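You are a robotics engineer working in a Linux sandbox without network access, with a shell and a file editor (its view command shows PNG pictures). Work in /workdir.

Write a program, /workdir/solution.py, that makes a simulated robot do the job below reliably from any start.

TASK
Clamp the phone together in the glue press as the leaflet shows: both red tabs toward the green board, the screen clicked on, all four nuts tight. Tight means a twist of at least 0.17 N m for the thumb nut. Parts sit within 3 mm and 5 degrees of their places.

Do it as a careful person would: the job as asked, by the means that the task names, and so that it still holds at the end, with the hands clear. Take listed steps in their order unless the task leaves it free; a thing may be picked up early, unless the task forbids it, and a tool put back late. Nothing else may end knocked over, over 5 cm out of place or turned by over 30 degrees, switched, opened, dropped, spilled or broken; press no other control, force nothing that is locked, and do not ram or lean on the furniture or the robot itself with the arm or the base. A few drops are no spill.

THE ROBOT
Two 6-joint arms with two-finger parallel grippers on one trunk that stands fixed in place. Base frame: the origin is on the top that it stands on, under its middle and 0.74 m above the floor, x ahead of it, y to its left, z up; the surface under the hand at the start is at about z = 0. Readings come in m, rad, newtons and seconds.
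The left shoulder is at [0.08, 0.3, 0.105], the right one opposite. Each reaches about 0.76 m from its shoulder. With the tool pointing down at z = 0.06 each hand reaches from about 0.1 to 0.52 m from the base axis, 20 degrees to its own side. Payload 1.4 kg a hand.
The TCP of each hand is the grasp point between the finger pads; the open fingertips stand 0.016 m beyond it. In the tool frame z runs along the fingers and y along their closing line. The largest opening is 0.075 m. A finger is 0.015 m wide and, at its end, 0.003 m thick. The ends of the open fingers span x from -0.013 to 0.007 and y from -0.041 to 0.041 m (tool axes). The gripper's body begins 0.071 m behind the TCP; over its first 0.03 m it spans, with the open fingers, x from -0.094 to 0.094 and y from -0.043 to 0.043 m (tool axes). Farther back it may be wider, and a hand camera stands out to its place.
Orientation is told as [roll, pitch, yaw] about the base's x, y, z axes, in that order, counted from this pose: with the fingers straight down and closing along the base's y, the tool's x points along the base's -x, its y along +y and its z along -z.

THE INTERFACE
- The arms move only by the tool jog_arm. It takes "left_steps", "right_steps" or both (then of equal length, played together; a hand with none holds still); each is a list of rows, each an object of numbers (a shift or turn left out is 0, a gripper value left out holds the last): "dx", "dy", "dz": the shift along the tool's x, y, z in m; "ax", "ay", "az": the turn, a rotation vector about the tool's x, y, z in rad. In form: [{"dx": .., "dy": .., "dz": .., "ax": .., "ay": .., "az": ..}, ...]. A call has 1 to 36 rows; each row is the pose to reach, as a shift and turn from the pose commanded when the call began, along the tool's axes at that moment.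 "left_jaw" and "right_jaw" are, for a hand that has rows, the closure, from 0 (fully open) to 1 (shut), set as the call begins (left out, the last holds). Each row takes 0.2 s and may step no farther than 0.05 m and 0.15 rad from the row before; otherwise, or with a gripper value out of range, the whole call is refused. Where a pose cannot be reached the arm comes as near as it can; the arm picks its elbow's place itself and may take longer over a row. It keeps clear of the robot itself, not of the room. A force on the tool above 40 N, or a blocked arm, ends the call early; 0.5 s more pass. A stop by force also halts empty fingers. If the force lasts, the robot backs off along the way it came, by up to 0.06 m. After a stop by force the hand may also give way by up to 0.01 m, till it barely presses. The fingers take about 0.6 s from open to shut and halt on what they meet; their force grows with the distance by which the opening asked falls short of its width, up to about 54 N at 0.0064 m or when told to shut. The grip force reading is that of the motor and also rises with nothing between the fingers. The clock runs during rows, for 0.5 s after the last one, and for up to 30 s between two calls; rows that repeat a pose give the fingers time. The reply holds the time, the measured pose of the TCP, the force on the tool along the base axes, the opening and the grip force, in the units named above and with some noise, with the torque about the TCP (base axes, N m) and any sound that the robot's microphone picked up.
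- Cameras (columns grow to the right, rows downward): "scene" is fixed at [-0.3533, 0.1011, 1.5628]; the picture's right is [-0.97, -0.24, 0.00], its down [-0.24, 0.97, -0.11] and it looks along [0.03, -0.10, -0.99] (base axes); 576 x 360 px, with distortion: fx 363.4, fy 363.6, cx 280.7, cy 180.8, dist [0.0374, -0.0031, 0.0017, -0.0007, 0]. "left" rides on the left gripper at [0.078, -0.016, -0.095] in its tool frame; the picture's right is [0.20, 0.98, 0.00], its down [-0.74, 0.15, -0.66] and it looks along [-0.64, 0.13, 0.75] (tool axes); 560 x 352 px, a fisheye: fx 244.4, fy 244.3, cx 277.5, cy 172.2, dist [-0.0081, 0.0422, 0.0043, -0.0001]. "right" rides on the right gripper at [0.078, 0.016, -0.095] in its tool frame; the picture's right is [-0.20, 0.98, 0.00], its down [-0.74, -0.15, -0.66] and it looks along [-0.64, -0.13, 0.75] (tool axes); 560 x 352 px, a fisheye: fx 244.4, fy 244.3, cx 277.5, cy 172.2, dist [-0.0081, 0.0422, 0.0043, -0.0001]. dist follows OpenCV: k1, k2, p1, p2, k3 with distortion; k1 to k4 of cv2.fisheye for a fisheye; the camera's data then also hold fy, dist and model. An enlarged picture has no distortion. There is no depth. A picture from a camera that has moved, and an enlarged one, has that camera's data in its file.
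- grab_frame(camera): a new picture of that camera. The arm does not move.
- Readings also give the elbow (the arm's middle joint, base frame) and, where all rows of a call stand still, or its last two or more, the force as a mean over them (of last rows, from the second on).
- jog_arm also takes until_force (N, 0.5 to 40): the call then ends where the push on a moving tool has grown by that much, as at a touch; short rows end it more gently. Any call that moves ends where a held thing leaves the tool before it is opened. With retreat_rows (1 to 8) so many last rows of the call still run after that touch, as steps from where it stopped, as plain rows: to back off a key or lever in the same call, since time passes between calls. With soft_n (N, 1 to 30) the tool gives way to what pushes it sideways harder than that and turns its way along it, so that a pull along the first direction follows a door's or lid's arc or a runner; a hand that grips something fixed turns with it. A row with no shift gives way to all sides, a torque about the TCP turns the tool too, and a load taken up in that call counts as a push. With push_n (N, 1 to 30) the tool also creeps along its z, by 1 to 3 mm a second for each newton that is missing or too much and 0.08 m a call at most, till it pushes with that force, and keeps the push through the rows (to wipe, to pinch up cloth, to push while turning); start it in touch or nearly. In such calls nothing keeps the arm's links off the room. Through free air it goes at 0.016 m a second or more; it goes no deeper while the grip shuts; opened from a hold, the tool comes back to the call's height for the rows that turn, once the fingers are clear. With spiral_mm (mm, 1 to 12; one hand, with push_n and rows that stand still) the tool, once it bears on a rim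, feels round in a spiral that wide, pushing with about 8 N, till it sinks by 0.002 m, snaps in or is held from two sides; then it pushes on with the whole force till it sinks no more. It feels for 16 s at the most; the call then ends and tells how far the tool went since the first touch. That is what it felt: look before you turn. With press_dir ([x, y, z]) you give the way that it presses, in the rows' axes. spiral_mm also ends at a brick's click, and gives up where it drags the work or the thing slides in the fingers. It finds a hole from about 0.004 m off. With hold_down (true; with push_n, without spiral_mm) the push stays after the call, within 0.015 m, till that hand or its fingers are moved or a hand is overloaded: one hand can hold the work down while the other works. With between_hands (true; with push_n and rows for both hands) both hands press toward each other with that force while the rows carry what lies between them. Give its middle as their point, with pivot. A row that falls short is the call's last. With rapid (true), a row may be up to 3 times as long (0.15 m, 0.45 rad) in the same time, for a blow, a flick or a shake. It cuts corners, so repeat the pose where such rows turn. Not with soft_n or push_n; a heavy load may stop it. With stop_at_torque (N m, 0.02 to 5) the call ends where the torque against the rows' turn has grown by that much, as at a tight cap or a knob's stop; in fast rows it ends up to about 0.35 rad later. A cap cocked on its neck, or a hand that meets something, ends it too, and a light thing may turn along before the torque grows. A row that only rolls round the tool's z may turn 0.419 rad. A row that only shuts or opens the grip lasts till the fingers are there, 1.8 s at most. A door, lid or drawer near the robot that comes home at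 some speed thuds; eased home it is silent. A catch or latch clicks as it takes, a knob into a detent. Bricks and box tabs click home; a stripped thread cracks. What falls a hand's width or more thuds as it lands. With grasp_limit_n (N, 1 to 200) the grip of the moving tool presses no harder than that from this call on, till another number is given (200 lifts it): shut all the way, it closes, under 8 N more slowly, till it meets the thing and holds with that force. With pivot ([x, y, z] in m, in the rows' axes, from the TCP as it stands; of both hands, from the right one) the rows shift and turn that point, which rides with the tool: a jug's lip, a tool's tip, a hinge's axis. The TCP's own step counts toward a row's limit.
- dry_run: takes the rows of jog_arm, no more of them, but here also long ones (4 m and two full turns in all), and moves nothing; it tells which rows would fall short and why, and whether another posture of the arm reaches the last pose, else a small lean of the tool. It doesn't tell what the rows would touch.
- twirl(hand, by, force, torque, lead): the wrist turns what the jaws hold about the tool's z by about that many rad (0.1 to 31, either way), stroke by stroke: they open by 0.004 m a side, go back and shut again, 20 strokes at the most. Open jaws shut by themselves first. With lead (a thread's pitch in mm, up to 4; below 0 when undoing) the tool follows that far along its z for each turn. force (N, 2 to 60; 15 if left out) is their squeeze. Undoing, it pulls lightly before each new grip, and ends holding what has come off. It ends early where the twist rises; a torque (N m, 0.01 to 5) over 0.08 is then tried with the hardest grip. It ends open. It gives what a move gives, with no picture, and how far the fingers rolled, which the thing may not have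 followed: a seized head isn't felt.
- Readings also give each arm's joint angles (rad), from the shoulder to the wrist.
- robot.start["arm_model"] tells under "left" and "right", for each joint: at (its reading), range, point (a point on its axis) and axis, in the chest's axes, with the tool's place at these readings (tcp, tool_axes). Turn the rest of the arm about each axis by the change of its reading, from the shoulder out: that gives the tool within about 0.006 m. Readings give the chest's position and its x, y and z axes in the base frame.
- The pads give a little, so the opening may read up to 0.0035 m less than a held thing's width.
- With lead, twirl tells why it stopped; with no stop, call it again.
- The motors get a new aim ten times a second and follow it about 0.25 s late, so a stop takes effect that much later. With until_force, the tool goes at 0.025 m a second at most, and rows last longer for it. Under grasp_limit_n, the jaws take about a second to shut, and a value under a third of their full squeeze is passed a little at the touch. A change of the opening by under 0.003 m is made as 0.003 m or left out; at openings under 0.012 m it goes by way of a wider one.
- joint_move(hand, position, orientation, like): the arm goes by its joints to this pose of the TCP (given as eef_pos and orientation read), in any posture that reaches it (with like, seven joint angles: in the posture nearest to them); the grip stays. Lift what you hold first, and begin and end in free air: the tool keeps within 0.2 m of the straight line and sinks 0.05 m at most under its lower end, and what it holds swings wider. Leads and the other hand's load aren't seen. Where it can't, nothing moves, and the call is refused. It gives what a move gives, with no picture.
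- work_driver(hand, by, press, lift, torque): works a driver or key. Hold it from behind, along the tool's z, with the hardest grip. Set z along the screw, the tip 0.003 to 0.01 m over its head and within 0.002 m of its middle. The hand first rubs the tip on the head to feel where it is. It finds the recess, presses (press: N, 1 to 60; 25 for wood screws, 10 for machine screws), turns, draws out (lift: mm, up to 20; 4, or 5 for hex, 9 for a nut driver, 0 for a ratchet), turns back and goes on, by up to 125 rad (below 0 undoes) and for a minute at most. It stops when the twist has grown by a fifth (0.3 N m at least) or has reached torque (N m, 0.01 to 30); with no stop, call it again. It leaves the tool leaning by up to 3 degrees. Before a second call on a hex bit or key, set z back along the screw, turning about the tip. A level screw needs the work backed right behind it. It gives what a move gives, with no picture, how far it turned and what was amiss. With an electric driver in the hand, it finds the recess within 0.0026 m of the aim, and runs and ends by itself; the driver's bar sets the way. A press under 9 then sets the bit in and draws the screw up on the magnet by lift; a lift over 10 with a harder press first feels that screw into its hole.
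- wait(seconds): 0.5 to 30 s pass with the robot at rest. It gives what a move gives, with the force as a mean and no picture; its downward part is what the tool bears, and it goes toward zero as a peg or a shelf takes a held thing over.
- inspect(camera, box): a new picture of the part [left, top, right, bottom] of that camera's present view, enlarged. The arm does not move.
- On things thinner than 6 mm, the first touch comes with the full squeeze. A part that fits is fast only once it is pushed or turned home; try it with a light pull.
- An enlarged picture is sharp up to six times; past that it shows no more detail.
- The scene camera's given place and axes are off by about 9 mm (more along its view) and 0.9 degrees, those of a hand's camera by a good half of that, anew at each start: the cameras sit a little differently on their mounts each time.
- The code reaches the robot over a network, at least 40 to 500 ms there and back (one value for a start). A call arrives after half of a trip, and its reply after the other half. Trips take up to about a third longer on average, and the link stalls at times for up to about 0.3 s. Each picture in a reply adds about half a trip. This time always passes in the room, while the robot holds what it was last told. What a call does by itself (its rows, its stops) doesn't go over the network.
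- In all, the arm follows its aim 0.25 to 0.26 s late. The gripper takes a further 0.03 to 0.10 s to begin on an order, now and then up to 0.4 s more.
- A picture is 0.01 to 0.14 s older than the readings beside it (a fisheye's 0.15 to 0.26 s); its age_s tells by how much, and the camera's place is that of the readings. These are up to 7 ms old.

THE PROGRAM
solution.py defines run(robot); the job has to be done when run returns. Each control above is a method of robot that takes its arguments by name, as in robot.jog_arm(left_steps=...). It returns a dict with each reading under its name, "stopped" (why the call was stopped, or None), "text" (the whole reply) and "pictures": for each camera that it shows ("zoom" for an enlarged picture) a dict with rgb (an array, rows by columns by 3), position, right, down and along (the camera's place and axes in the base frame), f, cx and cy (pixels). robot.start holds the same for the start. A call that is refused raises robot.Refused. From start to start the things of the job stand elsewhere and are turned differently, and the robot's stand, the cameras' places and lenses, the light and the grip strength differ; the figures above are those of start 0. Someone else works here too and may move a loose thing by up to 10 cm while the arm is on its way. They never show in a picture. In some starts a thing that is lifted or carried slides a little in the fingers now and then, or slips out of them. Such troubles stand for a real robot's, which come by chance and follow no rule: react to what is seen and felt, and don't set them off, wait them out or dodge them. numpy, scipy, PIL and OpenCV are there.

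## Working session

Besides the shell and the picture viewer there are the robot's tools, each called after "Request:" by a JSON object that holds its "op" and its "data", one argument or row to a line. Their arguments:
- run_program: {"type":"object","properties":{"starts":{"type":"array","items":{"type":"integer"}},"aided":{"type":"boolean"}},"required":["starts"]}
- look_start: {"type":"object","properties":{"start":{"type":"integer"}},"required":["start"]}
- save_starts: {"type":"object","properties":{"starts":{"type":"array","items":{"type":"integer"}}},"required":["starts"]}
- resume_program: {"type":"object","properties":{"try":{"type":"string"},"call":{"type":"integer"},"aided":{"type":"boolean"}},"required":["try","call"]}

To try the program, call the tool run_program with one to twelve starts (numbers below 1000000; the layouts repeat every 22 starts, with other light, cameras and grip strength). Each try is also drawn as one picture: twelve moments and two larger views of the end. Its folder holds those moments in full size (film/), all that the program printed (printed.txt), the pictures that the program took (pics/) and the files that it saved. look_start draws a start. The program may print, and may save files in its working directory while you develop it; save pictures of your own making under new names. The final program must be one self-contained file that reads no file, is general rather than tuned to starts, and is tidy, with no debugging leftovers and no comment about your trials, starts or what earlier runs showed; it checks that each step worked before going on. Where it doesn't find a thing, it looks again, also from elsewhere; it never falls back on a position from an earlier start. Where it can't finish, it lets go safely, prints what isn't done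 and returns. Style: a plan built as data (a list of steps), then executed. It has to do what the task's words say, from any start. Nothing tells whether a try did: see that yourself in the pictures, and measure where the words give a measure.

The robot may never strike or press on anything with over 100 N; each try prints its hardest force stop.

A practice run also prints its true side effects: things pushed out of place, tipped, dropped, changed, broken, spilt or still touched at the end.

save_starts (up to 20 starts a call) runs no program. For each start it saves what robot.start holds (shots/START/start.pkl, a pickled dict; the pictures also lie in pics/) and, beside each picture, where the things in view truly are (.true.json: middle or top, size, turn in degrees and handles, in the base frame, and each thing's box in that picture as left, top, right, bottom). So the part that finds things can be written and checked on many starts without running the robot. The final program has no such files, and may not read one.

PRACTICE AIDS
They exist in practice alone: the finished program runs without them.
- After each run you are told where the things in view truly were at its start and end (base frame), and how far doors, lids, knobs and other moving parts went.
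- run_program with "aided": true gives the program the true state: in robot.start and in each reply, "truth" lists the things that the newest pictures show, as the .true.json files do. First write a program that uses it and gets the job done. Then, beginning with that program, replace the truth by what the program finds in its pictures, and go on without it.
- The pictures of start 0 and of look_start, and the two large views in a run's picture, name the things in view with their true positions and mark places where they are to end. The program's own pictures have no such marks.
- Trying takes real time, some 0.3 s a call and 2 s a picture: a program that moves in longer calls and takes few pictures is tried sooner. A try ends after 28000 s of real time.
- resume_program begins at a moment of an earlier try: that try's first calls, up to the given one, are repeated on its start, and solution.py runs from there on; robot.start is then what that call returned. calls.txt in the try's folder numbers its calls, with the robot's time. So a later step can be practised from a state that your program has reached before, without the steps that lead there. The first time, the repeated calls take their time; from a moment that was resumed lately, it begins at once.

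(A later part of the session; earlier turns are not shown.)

```bash
cd /workdir; ls; ls runs | tail -30; df -h . | tail -1; wc -l dev/p*.py; cat runs/024_start29/say.txt | cut -c1-220 | head -120
```

```text
dev
pics
runs
shots
solution.py
start0
tmp
022_start19
022_start3
022_start4
022_start6
022_start7
022_start9
023_start0
023_start1
023_start10
023_start11
023_start12
023_start14
023_start16
023_start17
023_start19
023_start5
023_start6
023_start7
024_start17
024_start18
024_start23
024_start24
024_start26
024_start29
024_start30
024_start33
024_start34
024_start35
024_start36
024_start44
/dev/vda        252G   42G   40G  52% /
   117 dev/p0_geom.py
   129 dev/p1_model.py
   128 dev/p2_parts.py
   398 dev/p3_vision.py
   312 dev/p4_arm.py
   418 dev/p5_bench.py
   178 dev/p6_grasp.py
   609 dev/p7_work.py
  2289 total
[#0 t=0 r=0] ===== find the press and the parts cpu 1
[#3 t=8 r=11]   press 0.89 634 [ 17.12 -16.2   -4.24  -0.64   2.82   6.02]
#4 jog_arm the right forearm leant on something, up to 11 N 
[#5 t=12 r=20]   press 0.86 545 [ 9.87 -1.53  1.58 -0.2  -0.59  0.3 ]
[#7 t=18 r=40]   press 0.78 497 [ 0.72 -6.57  5.87  0.56 -0.75  0.1 ]
[#15 t=50 r=101]   press 0.83 591 [-2.53  4.24  1.51  0.54  0.18  0.23]
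[#17 t=54 r=113]   press 0.79 564 [ 1.09 -1.59 -0.78 -0.29  0.55 -0.13]
[#21 t=68 r=176]   press 0.79 580 [ 1.86 -1.59 -0.39 -0.28  0.2  -0.46]
Trouble: the right camera does not find the press.
[#21 t=68 r=176] TROUBLE
[#26 t=77 r=213]   press 0.78 571 [-0.88  0.32 -1.15 -0.41  0.03  0.02]
[#36 t=119 r=360]   press 0.82 598 [ 1.38 -0.76 -0.96  0.17 -0.45 -0.02]
[#39 t=123 r=406] leaflet 75 0.32 [-91.24 291.08   1.22   0.01   0.     6.28]
[#39 t=123 r=406] right errors [-0.073  0.004  0.011 -0.048  0.012 -0.    -0.002  0.003 -0.001  0.001 -0.005 -0.001 -0.071  0.037  0.    -0.002 -0.003 -0.023  0.    -0.    -0.001 -0.006  0.007 -0.004] fingers [ 0.24  0.6
[#44 t=145 r=460]   press 0.89 614 [24.56 -2.75 -1.45 -1.16  1.41  5.53]
[#46 t=148 r=487]   press 0.76 480 [ 0.97  0.01  0.72  0.19 -0.63  0.67]
[#52 t=177 r=567]   press 0.79 573 [ 0.72  2.24 -0.32 -0.21  0.6   0.1 ]
[#54 t=184 r=577]   press 0.78 504 [ 4.1  -2.04  0.62 -0.79 -0.36 -0.16]
[#58 t=198 r=607]   press 0.75 507 [ 0.59 -0.81  0.23 -0.13  0.26 -0.23]
Trouble: the left camera does not find the press.
[#60 t=205 r=618] TROUBLE
[#67 t=224 r=641]   press 0.87 628 [-0.11  0.33 -0.06  0.01 -0.04  0.47]
[#69 t=227 r=645]   press 0.81 582 [-0.03  0.97 -0.64  0.11  0.41 -0.09]
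[#75 t=246 r=679]   press 0.73 455 [-0.18  0.45 -1.15 -0.53 -0.03  0.29]
[#77 t=253 r=686]   press 0.8 505 [-0.42  0.38 -0.03  0.24  0.2   0.14]
[#78 t=253 r=691] leaflet 170 0.18 [-47.27 351.42  -1.99   0.02  -0.04   2.63]
[#78 t=253 r=691] left errors [ 0.081  0.003 -0.003 -0.015  0.033 -0.011 -0.004  0.002  0.006  0.003 -0.004 -0.    -0.022  0.029  0.     0.002 -0.002 -0.018  0.    -0.    -0.001  0.004  0.005  0.007] fingers [ 1.05  0.23
[#78 t=253 r=691] anchor [ 342.72  177.23    0.      0.      0.   -134.21]
[#78 t=253 r=727] things 
     pressure plate [238. 218.  -2.   0.  -0.  51.] merit 116 NEW 
     pad            [172.  44.  10.  -2.  -3.  47.] merit 86 NEW 
     clamp bar      [288. -70.  10.  -0.  -0.  46.] merit 84 NEW 
     end stop       [ 391.  125.    0.   -1.   -0. -133.] merit 49 NEW 
     clamp bar      [ 327. -109.    7.    2.    2.   45.] merit 48 NEW 
     phone body     [ 435.  444.   11.   -1.    0. -125.] merit 27 NEW 
     thumb nut      [ 392. -213.    6.   -2.    4.   -0.] merit 12 NEW GONE []
[#78 t=253 r=727] ===== put end stop 1 on its pins cpu 143
[#78 t=253 r=732] plan left end stop direct cost 2.87 hold [ 0.    2.23 26.07 -8.02  0.    0.  ] open 0.026899999999999997
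[#80 t=290 r=764] things GONE ['end stop']
[#82 t=295 r=771] things GONE []
[#84 t=300 r=783] things GONE []
[#87 t=312 r=797] things 
     thumb nut      [ 389. -229.   -3.   -3.    2.   -0.] merit 42 NEW 
     thumb nut      [128. -75.   6.  -4.  -1.   0.] merit 10 NEW GONE ['thumb nut']
[#90 t=321 r=808] things GONE []
[#93 t=329 r=819] things GONE []
[#95 t=335 r=830] things 
     thumb nut      [127. -65.  -3. -10.   1.  -0.] merit 44 NEW GONE ['thumb nut']
[#98 t=344 r=843] things GONE []
[#100 t=348 r=853] things GONE []
[#102 t=353 r=868] things 
     end stop       [ 391.  124.    2.   -2.    0. -134.] merit 38 NEW GONE []
[#104 t=365 r=884]   close 0.67 130 [ 3.15  3.53 -1.05  0.4  -2.25 -0.02] at [ 393.86  127.13    1.05    1.25   -0.32 -134.28] f 863
#106 jog_arm stopped in row 5 (left hand): the force on the tool changed by as much as was asked 
[#106 t=369 r=889]   STOP [-3.9, 3.0, 0.5] [-0.05, -0.03, -0.01] 0.0335
#108 jog_arm stopped in row 4 (left hand): the force on the tool changed by as much as was asked 
[#108 t=371 r=892]   STOP [-2.6, 2.5, 0.3] [-0.01, -0.02, -0.01] 0.0335
[#109 t=372 r=893]   down [  0.76  -3.13 -17.51  -0.83   0.74   0.13] [0.2, -0.3, 0.9]
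Trouble: the fingers did not get down beside the end stop.
[#109 t=372 r=893] TROUBLE
[#114 t=378 r=907] things GONE []
[#114 t=378 r=918] plan left end stop direct cost 3.81 hold [ 3.5   2.21 26.66 -8.01 -8.99  0.63] open 0.026899999999999997
[#116 t=386 r=928] things GONE []
[#118 t=392 r=945]   close 0.68 131 [ 0.93 -0.13 -0.66 -0.23 -0.4   0.11] at [ 393.42  126.59    0.69    0.82   -0.6  -134.3 ] f 805
[#120 t=396 r=949]   down [-1.1  -0.53 -0.15 -0.01 -0.19 -0.21] [-0.3, 0.5, 0.6]
[#121 t=398 r=951]   grip 0.0205 43.7 [0.12 0.   1.77 0.   0.13 0.  ]
[#125 t=405 r=965]   press 0.74 673 [-0.56 -0.39 -0.47 -0.1   0.   -0.06] f 576
[#125 t=405 r=966]   load 0 0.92 98 [-1.27  0.49  2.36 -1.35 -0.11  0.37]
[#125 t=405 r=966]   off [-0.69  1.42  2.94 -1.07  0.71  0.56]
[#128 t=418 r=985]   settled [ 0.58 -0.28 -0.54  0.1  -0.02  0.01]
[#129 t=420 r=988]   lowered 6.1 [-0.32  0.36 -1.03  0.11  0.15  0.08] [-0.2, 0.1, 1.7]
[#130 t=421 r=990]   lowered 0.0 [-0.76  0.44 -0.42  0.38  0.4   0.06] [0.8, -0.5, 5.1]
[#136 t=428 r=1001]   press 0.73 917 [-0.11 -0.17 -0.02 -0.16  0.13 -0.01] f 464
[#136 t=428 r=1002]   seat end stop 0.99 215 [-0.48  0.24  0.39  0.82 -0.11  0.23]
[#136 t=428 r=1002] ===== put end stop 2 on its pins cpu 182
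[#138 t=433 r=1010] things 
     clamp bar      [285. -69.   7.   2.   1.  46.] merit 63 NEW GONE ['clamp bar']
[#141 t=442 r=1022] things GONE ['clamp bar']
[#143 t=446 r=1035] things 
     clamp bar      [284. -68.  10.   1.   2.  46.] merit 73 NEW 
     end stop       [271. 106.  42.   1.  -0. -44.] merit 8 NEW GONE []
[#143 t=446 r=1044] plan right end stop relay to [330.    30.     0.     0.    -0.   180.01] cost 1.51 hold [  7.51  -0.    24.47  43.55  -0.   174.67] open 0.0339
[#145 t=464 r=1069] things GONE []
[#145 t=464 r=1100] plan right end stop relay to [330.    30.     0.     0.    -0.   180.01] cost 1.51 hold [  7.51  -0.    24.47  43.55  -0.   174.67] open 0.0339
[#147 t=494 r=1133] things GONE []
Trouble: the end stop is not where it was.
[#149 t=518 r=1175] TROUBLE
[#154 t=524 r=1186] things GONE []
[#154 t=524 r=1197] plan right end stop relay to [330.    30.     0.     0.    -0.   180.01] cost 1.52 hold [ -0.    -2.23  26.07   0.   -12.59 179.57] open 0.0339
[#156 t=537 r=1208] things GONE ['end stop']
[#159 t=548 r=1221] things GONE []
[#161 t=553 r=1229] things GONE []
[#164 t=561 r=1238] things GONE []
[#167 t=568 r=1250] things GONE []
[#169 t=573 r=1255] things GONE []
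[#171 t=581 r=1265] things GONE []
[#173 t=586 r=1272] things GONE []
[#176 t=594 r=1281] things GONE []
[#179 t=601 r=1289] things GONE []
[#181 t=604 r=1294] things GONE []
Trouble: no end stop is to be seen.
[#181 t=604 r=1294] TROUBLE
[#185 t=607 r=1299] things GONE []
[#187 t=610 r=1305] things GONE []
[#189 t=615 r=1314] things GONE []
[#192 t=625 r=1330] things 
     clamp bar      [285. -55.  -9.  14.   5.  46.] merit 49 NEW GONE ['clamp bar']
[#194 t=635 r=1342] things 
     clamp bar      [286. -69.   9.   0.   1.  46.] merit 79 NEW GONE ['clamp bar']
[#197 t=644 r=1353] things GONE []
[#199 t=648 r=1360] things GONE []
[#202 t=658 r=1377] things GONE []
[#204 t=666 r=1385] things GONE []
[#206 t=670 r=1391] things GONE []
[#209 t=678 r=1399] things GONE []
Trouble: no end stop is to be seen.
[#209 t=678 r=1399] TROUBLE
[#213 t=683 r=1405] things GONE []
[#215 t=687 r=1412] things 
     clamp bar      [285. -81.   4.  -2.   4.  43.] merit 12 NEW GONE ['clamp bar']
```

```bash
cd /workdir; cat dev/p0_geom.py dev/p1_model.py dev/p2_parts.py
```

```text
"""Assemble the phone in the glue press, step by step as the leaflet shows.

Every part has a small solid model whose edges are fitted to the pictures. The press is the
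reference: each picture of it also refines a model of the errors in that arm's readings.
Poses are 4 x 4 matrices in the robot's base frame; lengths are in m unless they are marked mm.
"""
import contextlib
import functools
import itertools
import random
import re

import cv2
import numpy as np
from scipy.spatial import ConvexHull
from scipy.spatial.transform import Rotation

MM = 0.001
HANDS = ("left", "right")
DOWN = np.diag([-1.0, 1.0, -1.0])
# Weighs a step's turn like the shift that it causes a little way off.
LEVER = np.array([1, 1, 1, 0.05, 0.05, 0.05])


class Trouble(Exception):
    """Something did not work as planned."""


# ---------------------------------------------------------------- poses

def rotation(vector):
    return cv2.Rodrigues(np.asarray(vector, float))[0]


def rotation_vector(matrix):
    return cv2.Rodrigues(np.ascontiguousarray(matrix[:3, :3]))[0].ravel()


def nearest_rotation(matrix):
    left, _, right = np.linalg.svd(matrix)
    return left @ right


def frame(position=(0, 0, 0), axes=None):
    pose = np.eye(4)
    pose[:3, 3] = position
    if axes is not None:
        pose[:3, :3] = axes
    return pose


def flat(x=0.0, y=0.0, z=0.0, yaw=0.0):
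    return frame((x, y, z), rotation((0, 0, yaw)))


def inverse(pose):
    return frame(-pose[:3, :3].T @ pose[:3, 3], pose[:3, :3].T)


def carry(pose, points):
    return np.asarray(points) @ pose[:3, :3].T + pose[:3, 3]


def nudged(pose, step):
    """The pose shifted, and turned about its own origin, along the outer axes."""
    return frame(pose[:3, 3] + step[:3], rotation(step[3:]) @ pose[:3, :3])


def gap(pose, origin):
    """The step that nudges origin onto pose."""
    return np.r_[pose[:3, 3] - origin[:3, 3], rotation_vector(pose[:3, :3] @ origin[:3, :3].T)]


def moving_with(point, pose):
    """The matrix that turns a nudge of the pose into the nudge of a point that rides on it."""
    return np.block([[np.eye(3), np.cross(point - pose[:3, 3], np.eye(3))], [np.zeros((3, 3)), np.eye(3)]])


def raised(pose, height):
    return flat(z=height) @ pose


def yaw_of(pose):
    return np.arctan2(pose[1, 0], pose[0, 0])


def spun(pose, point, angle):
    """The pose turned about the upright through the point."""
    return flat(*point, angle) @ frame(-point) @ pose


def levelled(pose):
    return flat(*pose[:3, 3], yaw_of(pose))


def wrapped(angle, turn=2 * np.pi):
    return (angle + turn / 2) % turn - turn / 2


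def tilt_of(pose):
    return np.arccos(np.clip(abs(pose[2, 2]), 0, 1))


def norm(vector):
    return np.linalg.norm(vector, axis=-1)


def off_line(points, start, end):
    """How far the points are from the line that runs from start to end."""
    share = np.clip((points - start) @ (end - start) / norm(end - start) ** 2, 0, 1)
    return norm(points - start - share[:, None] * (end - start))


def unit(vector):
    return vector / np.maximum(norm(vector), 1e-12)[..., None]


# ---------------------------------------------------------------- solid models

class Solid:
    """A convex piece, given by its corners in mm.

    edges tells which of its edges pictures show well: "outline", "upper" (the outline without
    its foot), "top" (the rim of its upper face) or "none". A solid that is not opaque is only a
    mark on another one.
    """

    def __init__(self, corners, colour, edges="outline", opaque=True):
        self.corners = np.array(corners, float) * MM
        self.colour, self.edges, self.opaque = colour, edges, opaque
        self.hull = ConvexHull(self.corners)
        self.planes = np.unique(self.hull.equations.round(7), axis=0)

    def edge_list(self):
        """Each edge as its two ends and the normals of the two faces that meet there."""
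        normals = self.hull.equations[:, :3]
        for face, corners in enumerate(self.hull.simplices):
            for k, other in enumerate(self.hull.neighbors[face]):
                first, second = normals[face], normals[other]
                if self.edges == "top":
                    wanted = first[2] > 0.9999 >= second[2]
                else:
                    wanted = self.edges != "none" and face < other and first @ second < 0.99999
                    wanted &= self.edges == "outline" or min(first[2], second[2]) > -0.9
                if wanted:
                    yield *self.corners[np.delete(corners, k)], first, second


class Model:
    """Solids joined to one rigid thing, with points sampled along their edges."""

    def __init__(self, solids, spacing=2.0):
        self.solids = solids
        opaque = [s for s in solids if s.opaque]
        self.planes = np.vstack([s.planes for s in opaque])
        self.first_plane = np.cumsum([0] + [len(s.planes) for s in opaque[:-1]])
        self.solid_colours = np.array([s.colour for s in opaque])
        self.corners = np.vstack([s.corners for s in opaque])
        self.low, self.high = self.corners.min(0), self.corners.max(0)
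        self.middle = (self.low + self.high) / 2
        self.radius = norm(self.corners - self.middle).max()
        rows, colours = [], []
        for index, solid in enumerate(solids):
            for a, b, first, second in solid.edge_list():
                length = norm(b - a)
                count = max(1, int(length / MM / spacing)) if length > 0.25 * spacing * MM else 0
                inward = [np.cross(n, b - a) / length for n in (first, second)]
                inward = [d * -np.sign(d @ n) for d, n in zip(inward, (second, first))]
                for share in (np.arange(count) + 0.5) / max(count, 1):
                    rows.append(np.r_[a + share * (b - a), (b - a) / length, first, second,
                                      inward[0], inward[1], solid.edges == "top", index])
                    colours.append(solid.colour)
        rows = np.array(rows).reshape(-1, 20)
        self.points, self.tangents = rows[:, 0:3], rows[:, 3:6]
        self.normals, self.inward = (rows[:, 6:9], rows[:, 9:12]), (rows[:, 12:15], rows[:, 15:18])
        self.rim, self.owner, self.colours = rows[:, 18] > 0, rows[:, 19].astype(int), np.array(colours)
        shell = np.vstack([self.corners, self.points])
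        self.shell = shell[np.unique(np.round(shell / (3 * MM)), axis=0, return_index=True)[1]]

    def cast(self, eye, rays):
        """For rays from eye (own frame): the way to the first hit in ray lengths, and its colour."""
        slope = (rays @ self.planes[:, :3].T).astype(np.float32)
        slope[slope == 0] = 1e-12
        way = -(self.planes[:, :3] @ eye + self.planes[:, 3]).astype(np.float32) / slope
        enter = np.maximum.reduceat(np.where(slope < 0, way, -np.inf), self.first_plane, axis=1)
        leave = np.minimum.reduceat(np.where(slope > 0, way, np.inf), self.first_plane, axis=1)
        enter[(enter > leave) | (enter <= 0)] = np.inf
        return enter.min(1), self.solid_colours[enter.argmin(1)]

    def distance(self, points):
        """At least how far each point (own frame) is from the solids; below zero inside."""
        outside = points @ self.planes[:, :3].T + self.planes[:, 3]
        return np.maximum.reduceat(outside, self.first_plane, axis=1).min(1)


def clearance(first, first_pose, second, second_pose):
    """About how far two models are apart, up to 0.08 m; below zero where they overlap."""
    least = 0.08
    between = inverse(second_pose) @ first_pose
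    for model, other, pose in ((first, second, between), (second, first, inverse(between))):
        points = carry(pose, model.shell)
        points = points[np.all((points > other.low - least) & (points < other.high + least), axis=1)]
        least = other.distance(points).min(initial=least)
    return least


def rectangle(length, width, x=0.0, y=0.0, round_by=0.0):
    centres = [(x + sx * (length / 2 - round_by), y + sy * (width / 2 - round_by))
               for sx, sy in ((1, 1), (-1, 1), (-1, -1), (1, -1))]
    if not round_by:
        return np.array(centres)
    return np.array([np.add(c, round_by * np.array([np.cos(a), np.sin(a)]))
                     for k, c in enumerate(centres) for a in (k + np.linspace(0, 1, 6)) * np.pi / 2])


def octagon(length, width, cut):
    return np.vstack([rectangle(length, width - 2 * cut), rectangle(length - 2 * cut, width)])


def circle(diameter, x=0.0, y=0.0, sides=16):
    angles = np.arange(sides) * 2 * np.pi / sides
    radius = diameter / (1 + np.cos(np.pi / sides))
    return np.c_[x + radius * np.cos(angles), y + radius * np.sin(angles)]


def layers(*outlines):
    """Corners from (outline, height) pairs."""
    return np.vstack([np.c_[outline, np.full(len(outline), z)] for outline, z in outlines])


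def prism(outline, bottom, top, colour, edges="outline"):
    return Solid(layers((outline, bottom), (outline, top)), colour, edges)


def slab(length, width, bottom, top, round_by, colour, edges="outline"):
    """A box whose upper and upright edges are rounded."""
    turns = np.array([0, 0.4, 0.7, 1]) * np.pi / 2
    insets, drops = round_by * (1 - np.cos(turns)), round_by * (1 - np.sin(turns))
    rings = [(octagon(length - 2 * i, width - 2 * i, 0.6 * round_by), top - d) for i, d in zip(insets, drops)]
    return Solid(layers((rings[0][0], bottom), *rings), colour, edges)


def mark(outline, height, colour):
    return Solid(layers((outline, height), (outline, height + 0.02)), colour, "top", opaque=False)


# ---------------------------------------------------------------- the things of the job

SIGNS = tuple(itertools.product((1, -1), repeat=2))
STUD_X, STUD_Y, PIN_X, PIN_Y = 36.0, 47.05, 72.8, 22.0
PHONE_LENGTH, TIP = 124.0, 16.0


def peg(width, tip_width, x, y, bottom, neck, top, colour="steel", edges="upper"):
    shaft, tip = circle(width, x, y), circle(tip_width, x, y)
    return Solid(layers((shaft, bottom), (shaft, neck), (tip, top)), colour, edges)


def press_solids():
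    yield slab(200, 125, 0, 12, 2.7, "blue", "upper")
    yield slab(92, 42.1, 12, 19.9, 1.2, "black")
    for sx, sy in SIGNS:
        yield mark(circle(9, 90 * sx, 53.1 * sy), 12.05, "steel")
        yield peg(4.6, 2.8, PIN_X * sx, PIN_Y * sy, 12, 19.1, 22.1)
        yield peg(5.5, 4.1, STUD_X * sx, STUD_Y * sy, 12, 58.35, 59.05)


def stop_solids():
    wall = [(-9.7, 0), (-9.7, 26), (8.3, 26), (10.2, 22), (10.2, 0)]
    ear = [(37.85, 0), (37.85, 26), (31.9, 26), (30, 22), (30, 0)]
    yield Solid([(x, y, z) for x in (-37.85, 37.85) for y, z in wall], "orange")
    for side in (1, -1):
        yield Solid([(side * x, y, z) for y in (10.2, 22.1) for x, z in ear], "orange")
        yield mark(circle(5.6, side * PIN_Y, 0), 26, "hole")


def body_solids():
    yield prism(rectangle(PHONE_LENGTH, 58.6, round_by=8.15), 0, 1.3, "black", "none")
    for side in (1, -1):
        yield prism(rectangle(108, 2.2, y=28.2 * side), 0, 6.5, "steel", "none")
        yield prism(rectangle(2.2, 43, x=60.9 * side), 0, 6.5, "steel", "none")
    yield mark(rectangle(PHONE_LENGTH, 58.6, round_by=8.15), 6.5, "rim")
    yield mark(rectangle(119.6, 54.2, round_by=5.9), 6.5, "inside")
    yield mark(rectangle(33.5, 50.6, 39.05), 3.5, "green")


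def battery_solids():
    yield prism(rectangle(65, 36), 0, 4.5, "dark", "none")
    yield mark(rectangle(64.1, 35.3), 4.5, "black")
    yield mark(rectangle(12.45, 18.1, 25.95), 4.75, "red")


def screen_solids():
    yield prism(rectangle(PHONE_LENGTH, 58.1, round_by=7.6), 0, 1.9, "black")
    yield mark(rectangle(14.4, 18.35, 47), 2.1, "red")


def plate_solids():
    yield prism(rectangle(123, 58.1), 0, 6, "steel", "none")
    yield mark(rectangle(122, 57.5), 6, "grey")
    yield prism(circle(11.7), 6, 14.4, "black", "upper")
    yield peg(17.7, 15.7, 0, 0, 14.4, 25.4, 26.4, "black", "outline")


def bar_solids():
    yield prism(rectangle(120, 17.8), 0, 10.1, "red")
    for side in (1, -1):
        yield mark(circle(7.3, side * STUD_Y, 0), 10.1, "hole")


def nut_solids():
    yield prism(circle(14), 0, 3.6, "steel", "none")
    yield prism(circle(23.6, sides=24), 3.6, 14, "brass")
    yield mark(circle(6.6), 14, "hole")


class Kind:
    """A sort of thing. Lengths are in mm, and the fingers close along the thing's own y.

    colours are those that it is found by; the first shows as a patch of about that area around
    spot. symmetry tells how often it fits in a full turn (0: round). The fingers squeeze it
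    with that many newtons where it has that width, with their tips at that height over its foot.
    """

    def __init__(self, name, solids, colours, spot, area, symmetry, width=0.0, tips=0.0, squeeze=0.0,
                 round_grip=False, spacing=1.5):
        self.name, self.model = name, Model(list(solids), spacing)
        self.colours, self.spot, self.area = colours, np.array(spot) * MM, area * MM ** 2
        self.symmetry, self.round_grip = symmetry, round_grip
        self.width, self.tips, self.squeeze = width * MM, tips * MM, squeeze
        self.patch = np.vstack([solid.corners for solid in self.model.solids if solid.colour == colours[0]])
        self.length = self.model.high[0] - self.model.low[0]

    def span(self, grip):
        """How wide it is between the fingers in this grip. It is taken by its ends only to be moved aside."""
        return self.width if self.round_grip or abs(grip[1, 1]) > 0.7 else self.length


PRESS = Kind("glue press", press_solids(), ("blue",), (0, 0, 12), 21000, 2, spacing=2.0)
LEAFLET = Kind("leaflet", [Solid(layers((rectangle(420, 193), 0), (rectangle(420, 2, y=39), 265)), "grey")],
               ("grey",), (0, 0, 130), 80000, 2, spacing=6.0)
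STOP = Kind("end stop", stop_solids(), ("orange",), (0, 2, 20), 2200, 1, 19.9, 8, 45)
BODY = Kind("phone body", body_solids(), ("green", "inside"), (39, 0, 3.5), 1100, 1, 58.6, 1.2, 25)
BATTERY = Kind("battery", battery_solids(), ("red", "black"), (26.1, 0, 4.5), 240, 1, 36.1, 0.8, 25)
SCREEN = Kind("screen", screen_solids(), ("red", "black"), (47, 0, 2), 260, 1, 58.1, -1.5, 20)
PAD = Kind("pad", [slab(122, 56.9, 0, 7.8, 1.5, "green")], ("green",), (0, 0, 7), 7000, 2, 56.9, 1.5, 15)
PLATE = Kind("pressure plate", plate_solids(), ("black", "grey"), (0, 0, 20), 330, 2, 17.7, 11, 45, True)
BAR = Kind("clamp bar", bar_solids(), ("red",), (0, 0, 8), 2400, 2, 17.8, 1.2, 50)
NUT = Kind("thumb nut", nut_solids(), ("brass",), (0, 0, 11), 500, 0, 23.6, 3.5, 30, True, spacing=1.0)
STOCK = {STOP: 2, BODY: 1, BATTERY: 1, SCREEN: 1, PAD: 1, PLATE: 1, BAR: 2, NUT: 4}


def finger_section(height, front, back, inner, outer, opening, side):
    return [(x, side * (opening / 2 + y), TIP - height) for x in (front, back) for y in (inner, outer)]


@functools.lru_cache(maxsize=None)
def hand_model(opening, tips_only=False):
    """The gripper in its tool frame, opened by that many mm."""
    sections = [(0, 5.5, -4.3, 0.1, 2.2), (1, 6, -5.5, -0.2, 2.6), (21, 6.4, -23.3, 0.05, 5.9),
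                (42, 8, -39, 1, 13), (62, 10, -66, 3, 23), (76, 12, -96, 3, 26)]
    solids = []
    for side in (1, -1):
        rings = [finger_section(*section, opening, side) for section in sections]
        solids.append(Solid(rings[0] + rings[1] + rings[2], "black", "upper"))
        if not tips_only:
            solids += [Solid(lower + upper, "black") for lower, upper in zip(rings[2:], rings[3:])]
    if tips_only:
        return Model(solids, 0.7)
    solids += [prism(rectangle(110, 124, -41), -100, -60, "black"), prism(rectangle(34, 64, 80), -116, -90, "black"),
               prism(circle(76, -44, sides=8), -150, -100, "black"), prism(circle(140, -44, sides=8), -280, -150, "black")]
    return Model(solids, 3.0)
```

```bash
cd /workdir; cat dev/p3_vision.py
```

```text
# ---------------------------------------------------------------- pictures

HUES = {"red": (357, 13, 0.5), "orange": (24, 10, 0.6), "brass": (45, 11, 0.56),
        "green": (130, 35, 0.3), "blue": (224, 19, 0.27)}
SHADES = {*HUES, "black", "inside", "grey"}
GLOSSY = ["red", "orange"]
TABLE_COLOUR = np.array([165, 155, 130], np.float32)


def ramp(value, low, high):
    return np.clip((value - low) / (high - low), 0, 1)


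class View:
    """One picture, with its colours scaled by balance, where its camera stood, and what rides on that."""

    def __init__(self, picture, pose, balance=1.0, riders=()):
        self.image = cv2.GaussianBlur(picture["rgb"].astype(np.float32) * np.float32(balance), (0, 0), 0.7)
        self.f, self.centre = picture["f"], np.array([picture["cx"], picture["cy"]]) - 0.5
        self.fisheye = picture["dist"] if picture.get("model") == "fisheye" else None
        self.pose, self.riders = pose, riders
        self.size = np.array(self.image.shape[1::-1])
        self.hsv = cv2.cvtColor(self.image, cv2.COLOR_RGB2HSV)
        self.shades = {}

    def pixels(self, plane):
        """Pixels of points on the plane at unit distance before the camera."""
        if self.fisheye is not None:
            plane = fisheye_bend(plane, self.fisheye)
        return plane * self.f + self.centre

    def project(self, points):
        local = carry(inverse(self.pose), points)
        return self.pixels(local[..., :2] / np.maximum(local[..., 2:], 1e-4))

    def at_height(self, pixels, height):
        """The points at that height which these pixels show."""
        plane = (pixels - self.centre) / self.f
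        if self.fisheye is not None:
            table = np.tan(np.linspace(0, 1.4, 200))
            bent = fisheye_bend(table[:, None], self.fisheye)[:, 0]
            plane = unit(plane) * np.interp(norm(plane), bent, table)[..., None]
        rays = plane @ self.pose[:3, :2].T + self.pose[:3, 2]
        return self.pose[:3, 3] + rays * (height - self.pose[2, 3]) / np.minimum(rays[..., 2:], -1e-3)

    def scale(self, point):
        """Pixels to a metre of level ground near that point."""
        origin, *steps = self.project(point + MM * np.array([[0, 0, 0], [1, 0, 0], [0, 1, 0]]))
        return np.sqrt(abs(np.linalg.det(steps - origin))) / MM

    def shows(self, pixels, margin=2):
        inside = np.all((pixels > margin) & (pixels < self.size - 1 - margin), axis=-1)
        return inside if self.fisheye is None else inside & (norm(pixels - self.centre) < 1.12 * self.f)

    def with_riders(self, scene):
        return [*scene, *((rider, self.pose @ place) for rider, place in self.riders)]

    def shade(self, colour):
        """How much each pixel looks like that colour, from 0 to 1."""
        if colour not in self.shades:
            hue, saturation, value = np.moveaxis(self.hsv, 2, 0)
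            if colour in HUES:
                middle, spread, least = HUES[colour]
                shade = (ramp(np.abs(wrapped(hue - middle, 360)), spread * 1.2, spread * 0.8)
                         * ramp(saturation, least - 0.08, least + 0.08) * ramp(value, 18, 30))
            elif colour == "black":
                shade = ramp(value, 75, 50) * ramp(saturation * value, 24, 14)
            elif colour == "inside":
                shade = ramp(value, 105, 75) * ramp(saturation * value, 40, 25)
            elif colour == "grey":
                warmth = (self.image[..., 0] - self.image[..., 2]) / np.maximum(value, 1)
                shade = ramp(value, 60, 85) * ramp(saturation, 0.3, 0.2) * ramp(warmth, 0.14, 0.08)
            else:
                shade = (ramp(np.abs(hue - 42), 30, 20) * ramp(np.abs(saturation - 0.27), 0.22, 0.16)
                         * ramp(value, 45, 65))
            self.shades[colour] = shade.astype(np.float32)
        return self.shades[colour]


def camera_pose(picture):
    return frame(picture["position"], nearest_rotation(np.c_[picture["right"], picture["down"], picture["along"]]))


def colour_balance(picture):
    """The scaling that gives the table in this picture its standard colour."""
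    view = View(picture, camera_pose(picture))
    pixels = view.project(table_grid(0.01))
    pixels = pixels[view.shows(pixels)][None]
    (hue, saturation, value), colours = sample(view.hsv, pixels)[0].T, sample(view.image, pixels)[0]
    warm = (np.abs(hue - 45) < 45) & (saturation < 0.5) & (value > 0.6 * np.percentile(value, 70))
    return TABLE_COLOUR / np.median(colours[warm] if warm.sum() > 50 else colours, axis=0)


def table_grid(step):
    """Points on the part of the table where the hands can work."""
    x, y = np.meshgrid(np.arange(-0.06, 0.57, step), np.arange(-0.54, 0.54, step))
    return np.c_[x.ravel(), y.ravel(), np.zeros(x.size)]


def fisheye_bend(plane, dist):
    radius = np.maximum(norm(plane), 1e-9)
    angle = np.arctan(radius)
    return plane * (angle * np.polyval([*dist[::-1], 1], angle ** 2) / radius)[..., None]


def sample(image, pixels):
    pixels = pixels.astype(np.float32)
    return cv2.remap(image, pixels[..., 0], pixels[..., 1], cv2.INTER_LINEAR, borderMode=cv2.BORDER_REPLICATE)


def first_hits(camera, plane, scene):
    """Depth and colour of what the rays through these points meet first; scene holds (model, pose)."""
    rays = np.c_[plane, np.ones(len(plane))]
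    depth, colour = np.full(len(rays), np.inf), np.full(len(rays), "", "U8")
    for model, pose in scene:
        local = inverse(pose) @ camera
        eye, turned = local[:3, 3], rays @ local[:3, :3].T
        near = np.flatnonzero(norm(np.cross(unit(turned), model.middle - eye)) < model.radius)
        if len(near):
            way, met = model.cast(eye, turned[near])
            closer = way < depth[near]
            depth[near[closer]], colour[near[closer]] = way[closer], met[closer]
    return depth, colour


def visible_edges(view, model, pose, scene):
    """The model's edge points that the view should show: index, place and outward normal."""
    local = inverse(view.pose) @ pose
    eye = inverse(local)[:3, 3]
    facing = [np.sum(n * unit(eye - model.points), 1) for n in model.normals]
    grazing = (np.sum(model.normals[0] * model.normals[1], 1) < 0.5) & (np.maximum(*facing) < 0.15) & np.isin(model.colours, GLOSSY)
    index = np.flatnonzero(np.where(model.rim, facing[0] > 0.15, ((facing[0] > 0) != (facing[1] > 0)) & ~grazing))
    points = carry(local, model.points[index])
    plane = points[:, :2] / np.maximum(points[:, 2:], 1e-4)
    keep = (points[:, 2] > 0.02) & view.shows(view.pixels(plane), 4)
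    index, points, plane = index[keep], points[keep], plane[keep]

    def seen(directions):
        turned = directions @ local[:3, :3].T
        return turned[:, :2] - plane * turned[:, 2:]

    along = seen(model.tangents[index])
    normal = unit(along[:, ::-1] * [1, -1])
    inward = np.where((facing[0][index] > 0)[:, None], model.inward[0][index], model.inward[1][index])
    normal *= -np.sign(np.sum(normal * seen(inward), 1))[:, None]
    side = normal * 2.5 / view.f
    depth, colour = first_hits(view.pose, np.vstack([plane, plane + side, plane - side]), [(model, pose)])
    depth, colour = depth.reshape(3, -1), colour.reshape(3, -1)
    keep = (depth[0] > points[:, 2] - 1.5 * MM) & (norm(along) > 0.2)
    keep &= model.rim[index] & (colour[1] != model.colours[index]) | ~model.rim[index] & (
        (colour[1] != model.colours[index]) & (depth[1] > points[:, 2] - 8 * MM))
    scene = view.with_riders(scene)
    if scene:
        depth, colour = first_hits(view.pose, np.vstack([plane + 2 * side, plane - 2 * side]), scene)
        keep &= depth.reshape(2, -1).min(0) > points[:, 2] - 1.5 * MM
        keep &= colour[:len(plane)] != model.colours[index]
    return index[keep], plane[keep], normal[keep]


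def match_edges(view, model, pose, scene, reach):
    """Looks up to reach pixels across each visible edge point for that edge in the picture.

    Gives the points' indices, their normals, how far out the edge lies and how clear it is.
    """
    index, plane, normal = visible_edges(view, model, pose, scene)
    if not len(index):
        return index, normal, np.zeros(0), np.zeros(0)
    steps = np.arange(-reach - 4, reach + 5)
    pixels = view.pixels(plane[:, None] + normal[:, None] * steps[:, None] / view.f)
    profile = sample(view.image, pixels)
    change = np.zeros(profile.shape[:2])
    change[:, 1:-1] = norm(profile[:, 2:] - profile[:, :-2]) / 2
    score = change / (change + 0.08 * norm(profile) + 3)
    for colour in set(model.colours[index]) & SHADES:
        rows = model.colours[index] == colour
        shade = sample(view.shade(colour), pixels[rows])
        fall = np.zeros(shade.shape)
        fall[:, 4:-4] = (shade[:, :-8] + shade[:, 1:-7] + shade[:, 2:-6]
                         - shade[:, 8:] - shade[:, 7:-1] - shade[:, 6:-2]) / 3
        score[rows] *= (0.12 if reach > 4 else 0.25 if colour in HUES else 0.5) + np.maximum(fall, 0)
    peak = (change >= np.roll(change, 1, 1)) & (change > np.roll(change, -1, 1)) & (change > 1.5)
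    score *= peak * view.shows(pixels, 1) * (np.abs(steps) <= reach) * np.exp(-0.5 * (steps / reach) ** 2)
    rows, best = np.arange(len(index)), np.clip(score.argmax(1), 1, len(steps) - 2)
    before, at, after = (change[rows, best + k] for k in (-1, 0, 1))
    offset = steps[best] + np.clip(0.5 * (before - after) / np.minimum(before - 2 * at + after, -1e-6), -0.5, 0.5)
    return index, normal, offset, np.minimum(score[rows, best] / 0.25, 1)


class Fit:
    """A fitted pose: the share and number of edge points that agree, their weight, and its information matrix."""

    def __init__(self, pose, support, count, weight, information):
        self.pose, self.support, self.count, self.weight, self.information = pose, support, count, weight, information


def fit_pose(views, model, start, spread, scene=(), reaches=(12, 6, 3, 2), expected=None):
    """Moves the model from start until its edges lie on the pictures' edges.

    spread is how far the pose may lie from the expected one: six standard deviations along the
    outer axes, or a covariance matrix.
    """
    pose, expected = start, start if expected is None else expected
    prior = np.linalg.inv(spread) if np.ndim(spread) == 2 else np.diag(1 / np.square(spread))
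    for reach in reaches:
        slopes, offsets, clarity = [], [], []
        for view in views:
            index, normal, offset, clear = match_edges(view, model, pose, scene, reach)
            world = carry(pose, model.points[index])
            local = carry(inverse(view.pose), world)
            pull = np.c_[normal, -np.sum(normal * local[:, :2], 1) / local[:, 2]] * view.f / local[:, 2:]
            pull = pull @ view.pose[:3, :3].T
            slopes.append(np.c_[pull, np.cross(world - pose[:3, 3], pull)])
            offsets.append(offset)
            clarity.append(clear)
        slopes, offsets, clarity = np.vstack(slopes), np.concatenate(offsets), np.concatenate(clarity)
        step, rest = np.zeros(6), offsets
        for width in np.geomspace(reach * 1.5, max(1.2, reach * 0.35), 6):
            weight = clarity * np.maximum(1 - (rest / width) ** 2, 0) ** 2 / max(1.0, reach * 0.4) ** 2
            information = slopes.T @ (slopes * weight[:, None])
            step = np.linalg.solve(information + prior, slopes.T @ (weight * offsets) + prior @ gap(expected, pose))
            rest = offsets - slopes @ step
        pose = nudged(pose, step)
    agree = (np.abs(rest) < 1.3) & (clarity > 0.25)
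    strain = gap(pose, expected)
    weight = np.sum(agree * clarity * (1 - 0.3 * rest ** 2)) - 0.5 * strain @ prior @ strain
    return Fit(pose, agree.sum() / max(len(agree), 1), int(agree.sum()), weight, information)


def fit_closely(views, model, pose, spread, scene, far=4 * MM):
    """The best of several fits that begin at the pose and around it, and find edges up to far from it."""
    camera = views[0].pose
    reach = int(np.clip(far * views[0].f / norm(pose[:3, 3] - camera[:3, 3]), 10, 45))
    shifts = np.vstack([np.zeros(3), np.eye(3), -np.eye(3)]) * [0.5 * far, 0.5 * far, far] @ camera[:3, :3].T
    fits = [fit_pose(views, model, frame(shift) @ pose, spread, scene, (*first, 8, 5, 3, 2), pose)
            for shift, first in [(shifts[0], (reach, reach, reach // 2))] + [(shift, (reach // 2,)) for shift in shifts]]
    return max(fits, key=lambda fit: fit.weight)


def likeness(view, kind, pose, scene, probe, shifts=np.zeros((1, 2))):
    """How well the kind's colours end at its edges, from -1 to 1, for each shift in the picture."""
    index, plane, normal = visible_edges(view, kind.model, pose, scene)
    across = normal * max(2.6 / view.f, probe / norm(pose[:3, 3] - view.pose[:3, 3]))
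    total = np.zeros(len(shifts))
    for colour in kind.colours:
        rows = np.flatnonzero(kind.model.colours[index] == colour)
        rows = rows[::len(rows) // 50 + 1]
        if len(rows) > 5:
            inner, outer = (sample(view.shade(colour), view.pixels(plane[rows] + side * across[rows]) + shifts[:, None])
                            for side in (-1, 1))
            total += (inner - outer).mean(1)
    return total / len(kind.colours)


def patches(view, kind):
    """The outlines of patches that have the kind's first colour and about its size."""
    mask = (view.shade(kind.colours[0]) > 0.5).astype(np.uint8)
    count, labels, stats, centres = cv2.connectedComponentsWithStats(mask)
    for label in 1 + np.flatnonzero(stats[1:, cv2.CC_STAT_AREA] > 15):
        point = view.at_height(centres[label], kind.spot[2])
        area = stats[label, cv2.CC_STAT_AREA] / view.scale(point) ** 2
        steep = unit(view.pose[:3, 3] - point)[2] > 0.45
        if steep and -0.09 < point[0] < 0.64 and abs(point[1]) < 0.6 and 0.25 < area / kind.area < 5:
            yield cv2.convexHull(np.argwhere(labels == label)[:, ::-1].astype(np.int32))


def guesses(view, kind, outline, height, scene):
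    """Level poses at that height for a thing whose spot lies within the outline, best first."""
    step = max(2 * MM, kind.model.radius / 22)
    middle = view.at_height(outline[:, 0].mean(0), height + kind.spot[2])
    stride = max(1, int(step * view.scale(middle)))
    mask = cv2.fillConvexPoly(np.zeros(view.size[::-1], np.uint8), outline, 1)
    places = np.vstack([np.argwhere(mask[::stride, ::stride])[:, ::-1] * stride, outline[:1, 0]]).astype(float)
    turns = np.arange(0, 2 * np.pi / kind.symmetry, 2 * step / kind.model.radius) if kind.symmetry else [0.0]
    found = []
    for yaw in turns:
        scores = likeness(view, kind, flat(*middle, yaw) @ frame(-kind.spot), scene, 1.3 * step,
                          places - view.project(middle))
        for _ in range(STOCK.get(kind, 1)):
            best = scores.argmax()
            point = view.at_height(places[best], height + kind.spot[2])
            found.append((scores[best], flat(*point, yaw) @ frame(-kind.spot)))
            scores = np.where(norm(places - places[best]) < 8 * stride, -1, scores)
    return [pose for score, pose in sorted(found, key=lambda pair: -pair[0]) if score > 0.25]


def refit(view, kind, pose, scene, shift, turn, tilt=None):
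    """Fits a thing that lies within about that shift and turn of the pose; None if it isn't there."""
    tilt = turn if tilt is None else tilt
    distance = norm(pose[:3, 3] - view.pose[:3, 3])
    reach = int(np.clip(1.5 * np.hypot(shift, turn * kind.model.radius) * view.f / distance, 4, 40))
    reaches = [r for r in (reach, reach * 2 // 3, reach // 3) if r > 3] + [3, 2]
    spread = [shift] * 3 + [tilt, tilt, turn if kind.symmetry else 0.001]
    fit = fit_pose([view], kind.model, pose, spread, scene, reaches)
    fit.likeness = likeness(view, kind, fit.pose, scene, 1.5 * MM)[0]
    sharpness = min(1, view.scale(fit.pose[:3, 3]) * MM / 1.2)
    fit.merit = fit.count * (fit.support - 0.4) * fit.likeness * sharpness
    return fit if fit.support > 0.5 and fit.count > 15 and fit.likeness > 0.3 else None


def fit_resting(view, kind, pose, scene, shift=3 * MM):
    """Fits a thing in a close picture: level, unless it clearly leans. None if it isn't there."""
    turn = 0.04 if kind.symmetry else 0.001
    level = fit_closely([view], kind.model, levelled(pose), [shift] * 3 + [0.012, 0.012, turn], scene)
    leaning = fit_closely([view], kind.model, pose, [2 * shift] * 3 + [0.15, 0.15, 2 * turn], scene, 8 * MM)
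    fit = leaning if leaning.weight > 1.12 * level.weight + 3 and leaning.support > level.support - 0.05 else level
    good = fit.support > 0.55 and fit.count > 20 and likeness(view, kind, fit.pose, scene, 1.5 * MM)[0] > 0.25
    return fit if good else None


def alike(kind, pose, other, shift, turn):
    """Whether two poses of a thing are the same but for that shift and turn."""
    step = gap(pose, other)
    yaw = wrapped(yaw_of(pose) - yaw_of(other), 2 * np.pi / kind.symmetry) if kind.symmetry else 0
    return norm(step[:3]) < shift and abs(yaw) < turn and norm(pose[:3, 2] - other[:3, 2]) < turn


def plainly_shows(view, kind, pose, scene):
    """Whether a thing in that pose would show large enough, from above, and mostly uncovered."""
    middle = carry(pose, kind.model.middle)
    if not view.shows(view.project(carry(pose, kind.spot)), 8) or unit(view.pose[:3, 3] - middle)[2] < 0.6:
        return False
    edges = len(visible_edges(view, kind.model, pose, scene)[0])
    return view.scale(middle) * MM > 0.7 and edges > 0.15 * len(kind.model.points)


def heights_behind(view, outline, scene):
    """The heights at which a thing that shows within the outline may lie on the scene's things."""
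    local = carry(inverse(view.pose), view.at_height(np.vstack([outline[:, 0], outline[:, 0].mean(0)]), 0))
    plane = local[:, :2] / local[:, 2:]
    depth = first_hits(view.pose, plane, scene)[0]
    met = np.isfinite(depth)
    heights = carry(view.pose, np.c_[plane, np.ones(len(plane))][met] * depth[met, None])[:, 2]
    return np.arange(0.019, heights.max(initial=0) + 0.007, 0.012)


def detect(view, kind, scene, height=7 * MM, skip=lambda point: False):
    """Fits of the things of this kind that the view may show, best first; but not at points to skip."""
    found = []
    for outline in patches(view, kind):
        levels = [height, *heights_behind(view, outline, scene)]
        if any(all(map(skip, view.at_height(outline[:, 0], level + kind.spot[2]))) for level in levels):
            continue
        for level in levels:
            tried = []
            for pose in guesses(view, kind, outline, level, scene):
                if len(tried) < 2 + STOCK.get(kind, 1) and not any(alike(kind, pose, other, 0.012, 0.35) for other in tried):
                    tried.append(pose)
                    found.append(refit(view, kind, pose, scene, 5 * MM, 0.07))
    return sorted(filter(None, found), key=lambda fit: -fit.merit)


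class Print:
    """The print on a flat thing's top face, learned from one picture, to find its pose where its edges hardly show.

    It is sound if the thing lay flat on the table then, since only there is its pose seen well enough.
    """

    def __init__(self, view, model, fit, scene):
        x, y = np.meshgrid(*(np.arange(model.low[k] + 1.5 * MM, model.high[k] - 1.5 * MM, 0.33 * MM) for k in (0, 1)))
        self.points = np.dstack([x, y, np.full(x.shape, model.high[2])])
        self.face, self.clear = self.read(view, fit.pose), self.uncovered(view, fit.pose, scene)
        self.merit = fit.count * self.clear.mean()
        self.sound = bool(tilt_of(fit.pose) < 0.04 and fit.pose[2, 3] < 6 * MM and self.merit > 90)

    def read(self, view, pose):
        return np.log(sample(view.hsv, view.project(carry(pose, self.points)))[..., 2] + 10)

    def uncovered(self, view, pose, scene):
        local = carry(inverse(view.pose) @ pose, self.points).reshape(-1, 3)
        plane = local[:, :2] / local[:, 2:]
        clear = (first_hits(view.pose, plane, view.with_riders(scene))[0] > local[:, 2] - 2 * MM) & view.shows(view.pixels(plane))
        return cv2.erode(clear.reshape(self.points.shape[:2]).astype(np.uint8), np.ones((19, 19))) > 0

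    @staticmethod
    def pattern(face, blur):
        """The face's detail of about that size, with its contrast evened out."""
        detail = cv2.GaussianBlur(face, (0, 0), blur) - cv2.GaussianBlur(face, (0, 0), 2.5 * blur)
        return detail / np.sqrt(cv2.GaussianBlur(detail ** 2, (0, 0), 10) + 0.03 ** 2)

    def sharpen(self, view, fit, scene):
        """Moves the fit to where the view shows the print, or lowers its support if the view doesn't show it."""
        pose, clear = fit.pose, self.clear & self.uncovered(view, fit.pose, scene)
        prior = np.diag((LEVER / (3 * MM)) ** 2)
        if clear.mean() < 0.25:
            return
        for blur in (6, 6, 6, 3.5, 3.5, 3.5, 2, 2, 2, 1.3, 1.3, 1.3):
            wanted, nudges = self.pattern(self.face, blur)[clear], np.diag(0.1 * MM * blur / LEVER)
            seen, *moved = (self.pattern(self.read(view, nudged(pose, step)), blur)[clear] for step in (np.zeros(6), *nudges, *-nudges))
            slopes = (np.array(moved[:6]) - moved[6:]).T / (2 * np.diag(nudges))
            weight = 1 / (1 + 4 * (wanted - seen) ** 2) / blur ** 2
            pose = nudged(pose, np.linalg.solve(slopes.T @ (slopes * weight[:, None]) + prior,
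                                                slopes.T @ (weight * (wanted - seen)) + prior @ gap(fit.pose, pose)))
        agreement = np.corrcoef(seen, wanted)[0, 1]
        say('  print', round(agreement, 2), round(clear.mean(), 2), mm(gap(pose, fit.pose)))
        if agreement > 0.75:
            fit.pose, fit.support = pose, max(fit.support, agreement)
        else:
            fit.support *= 0.75
```

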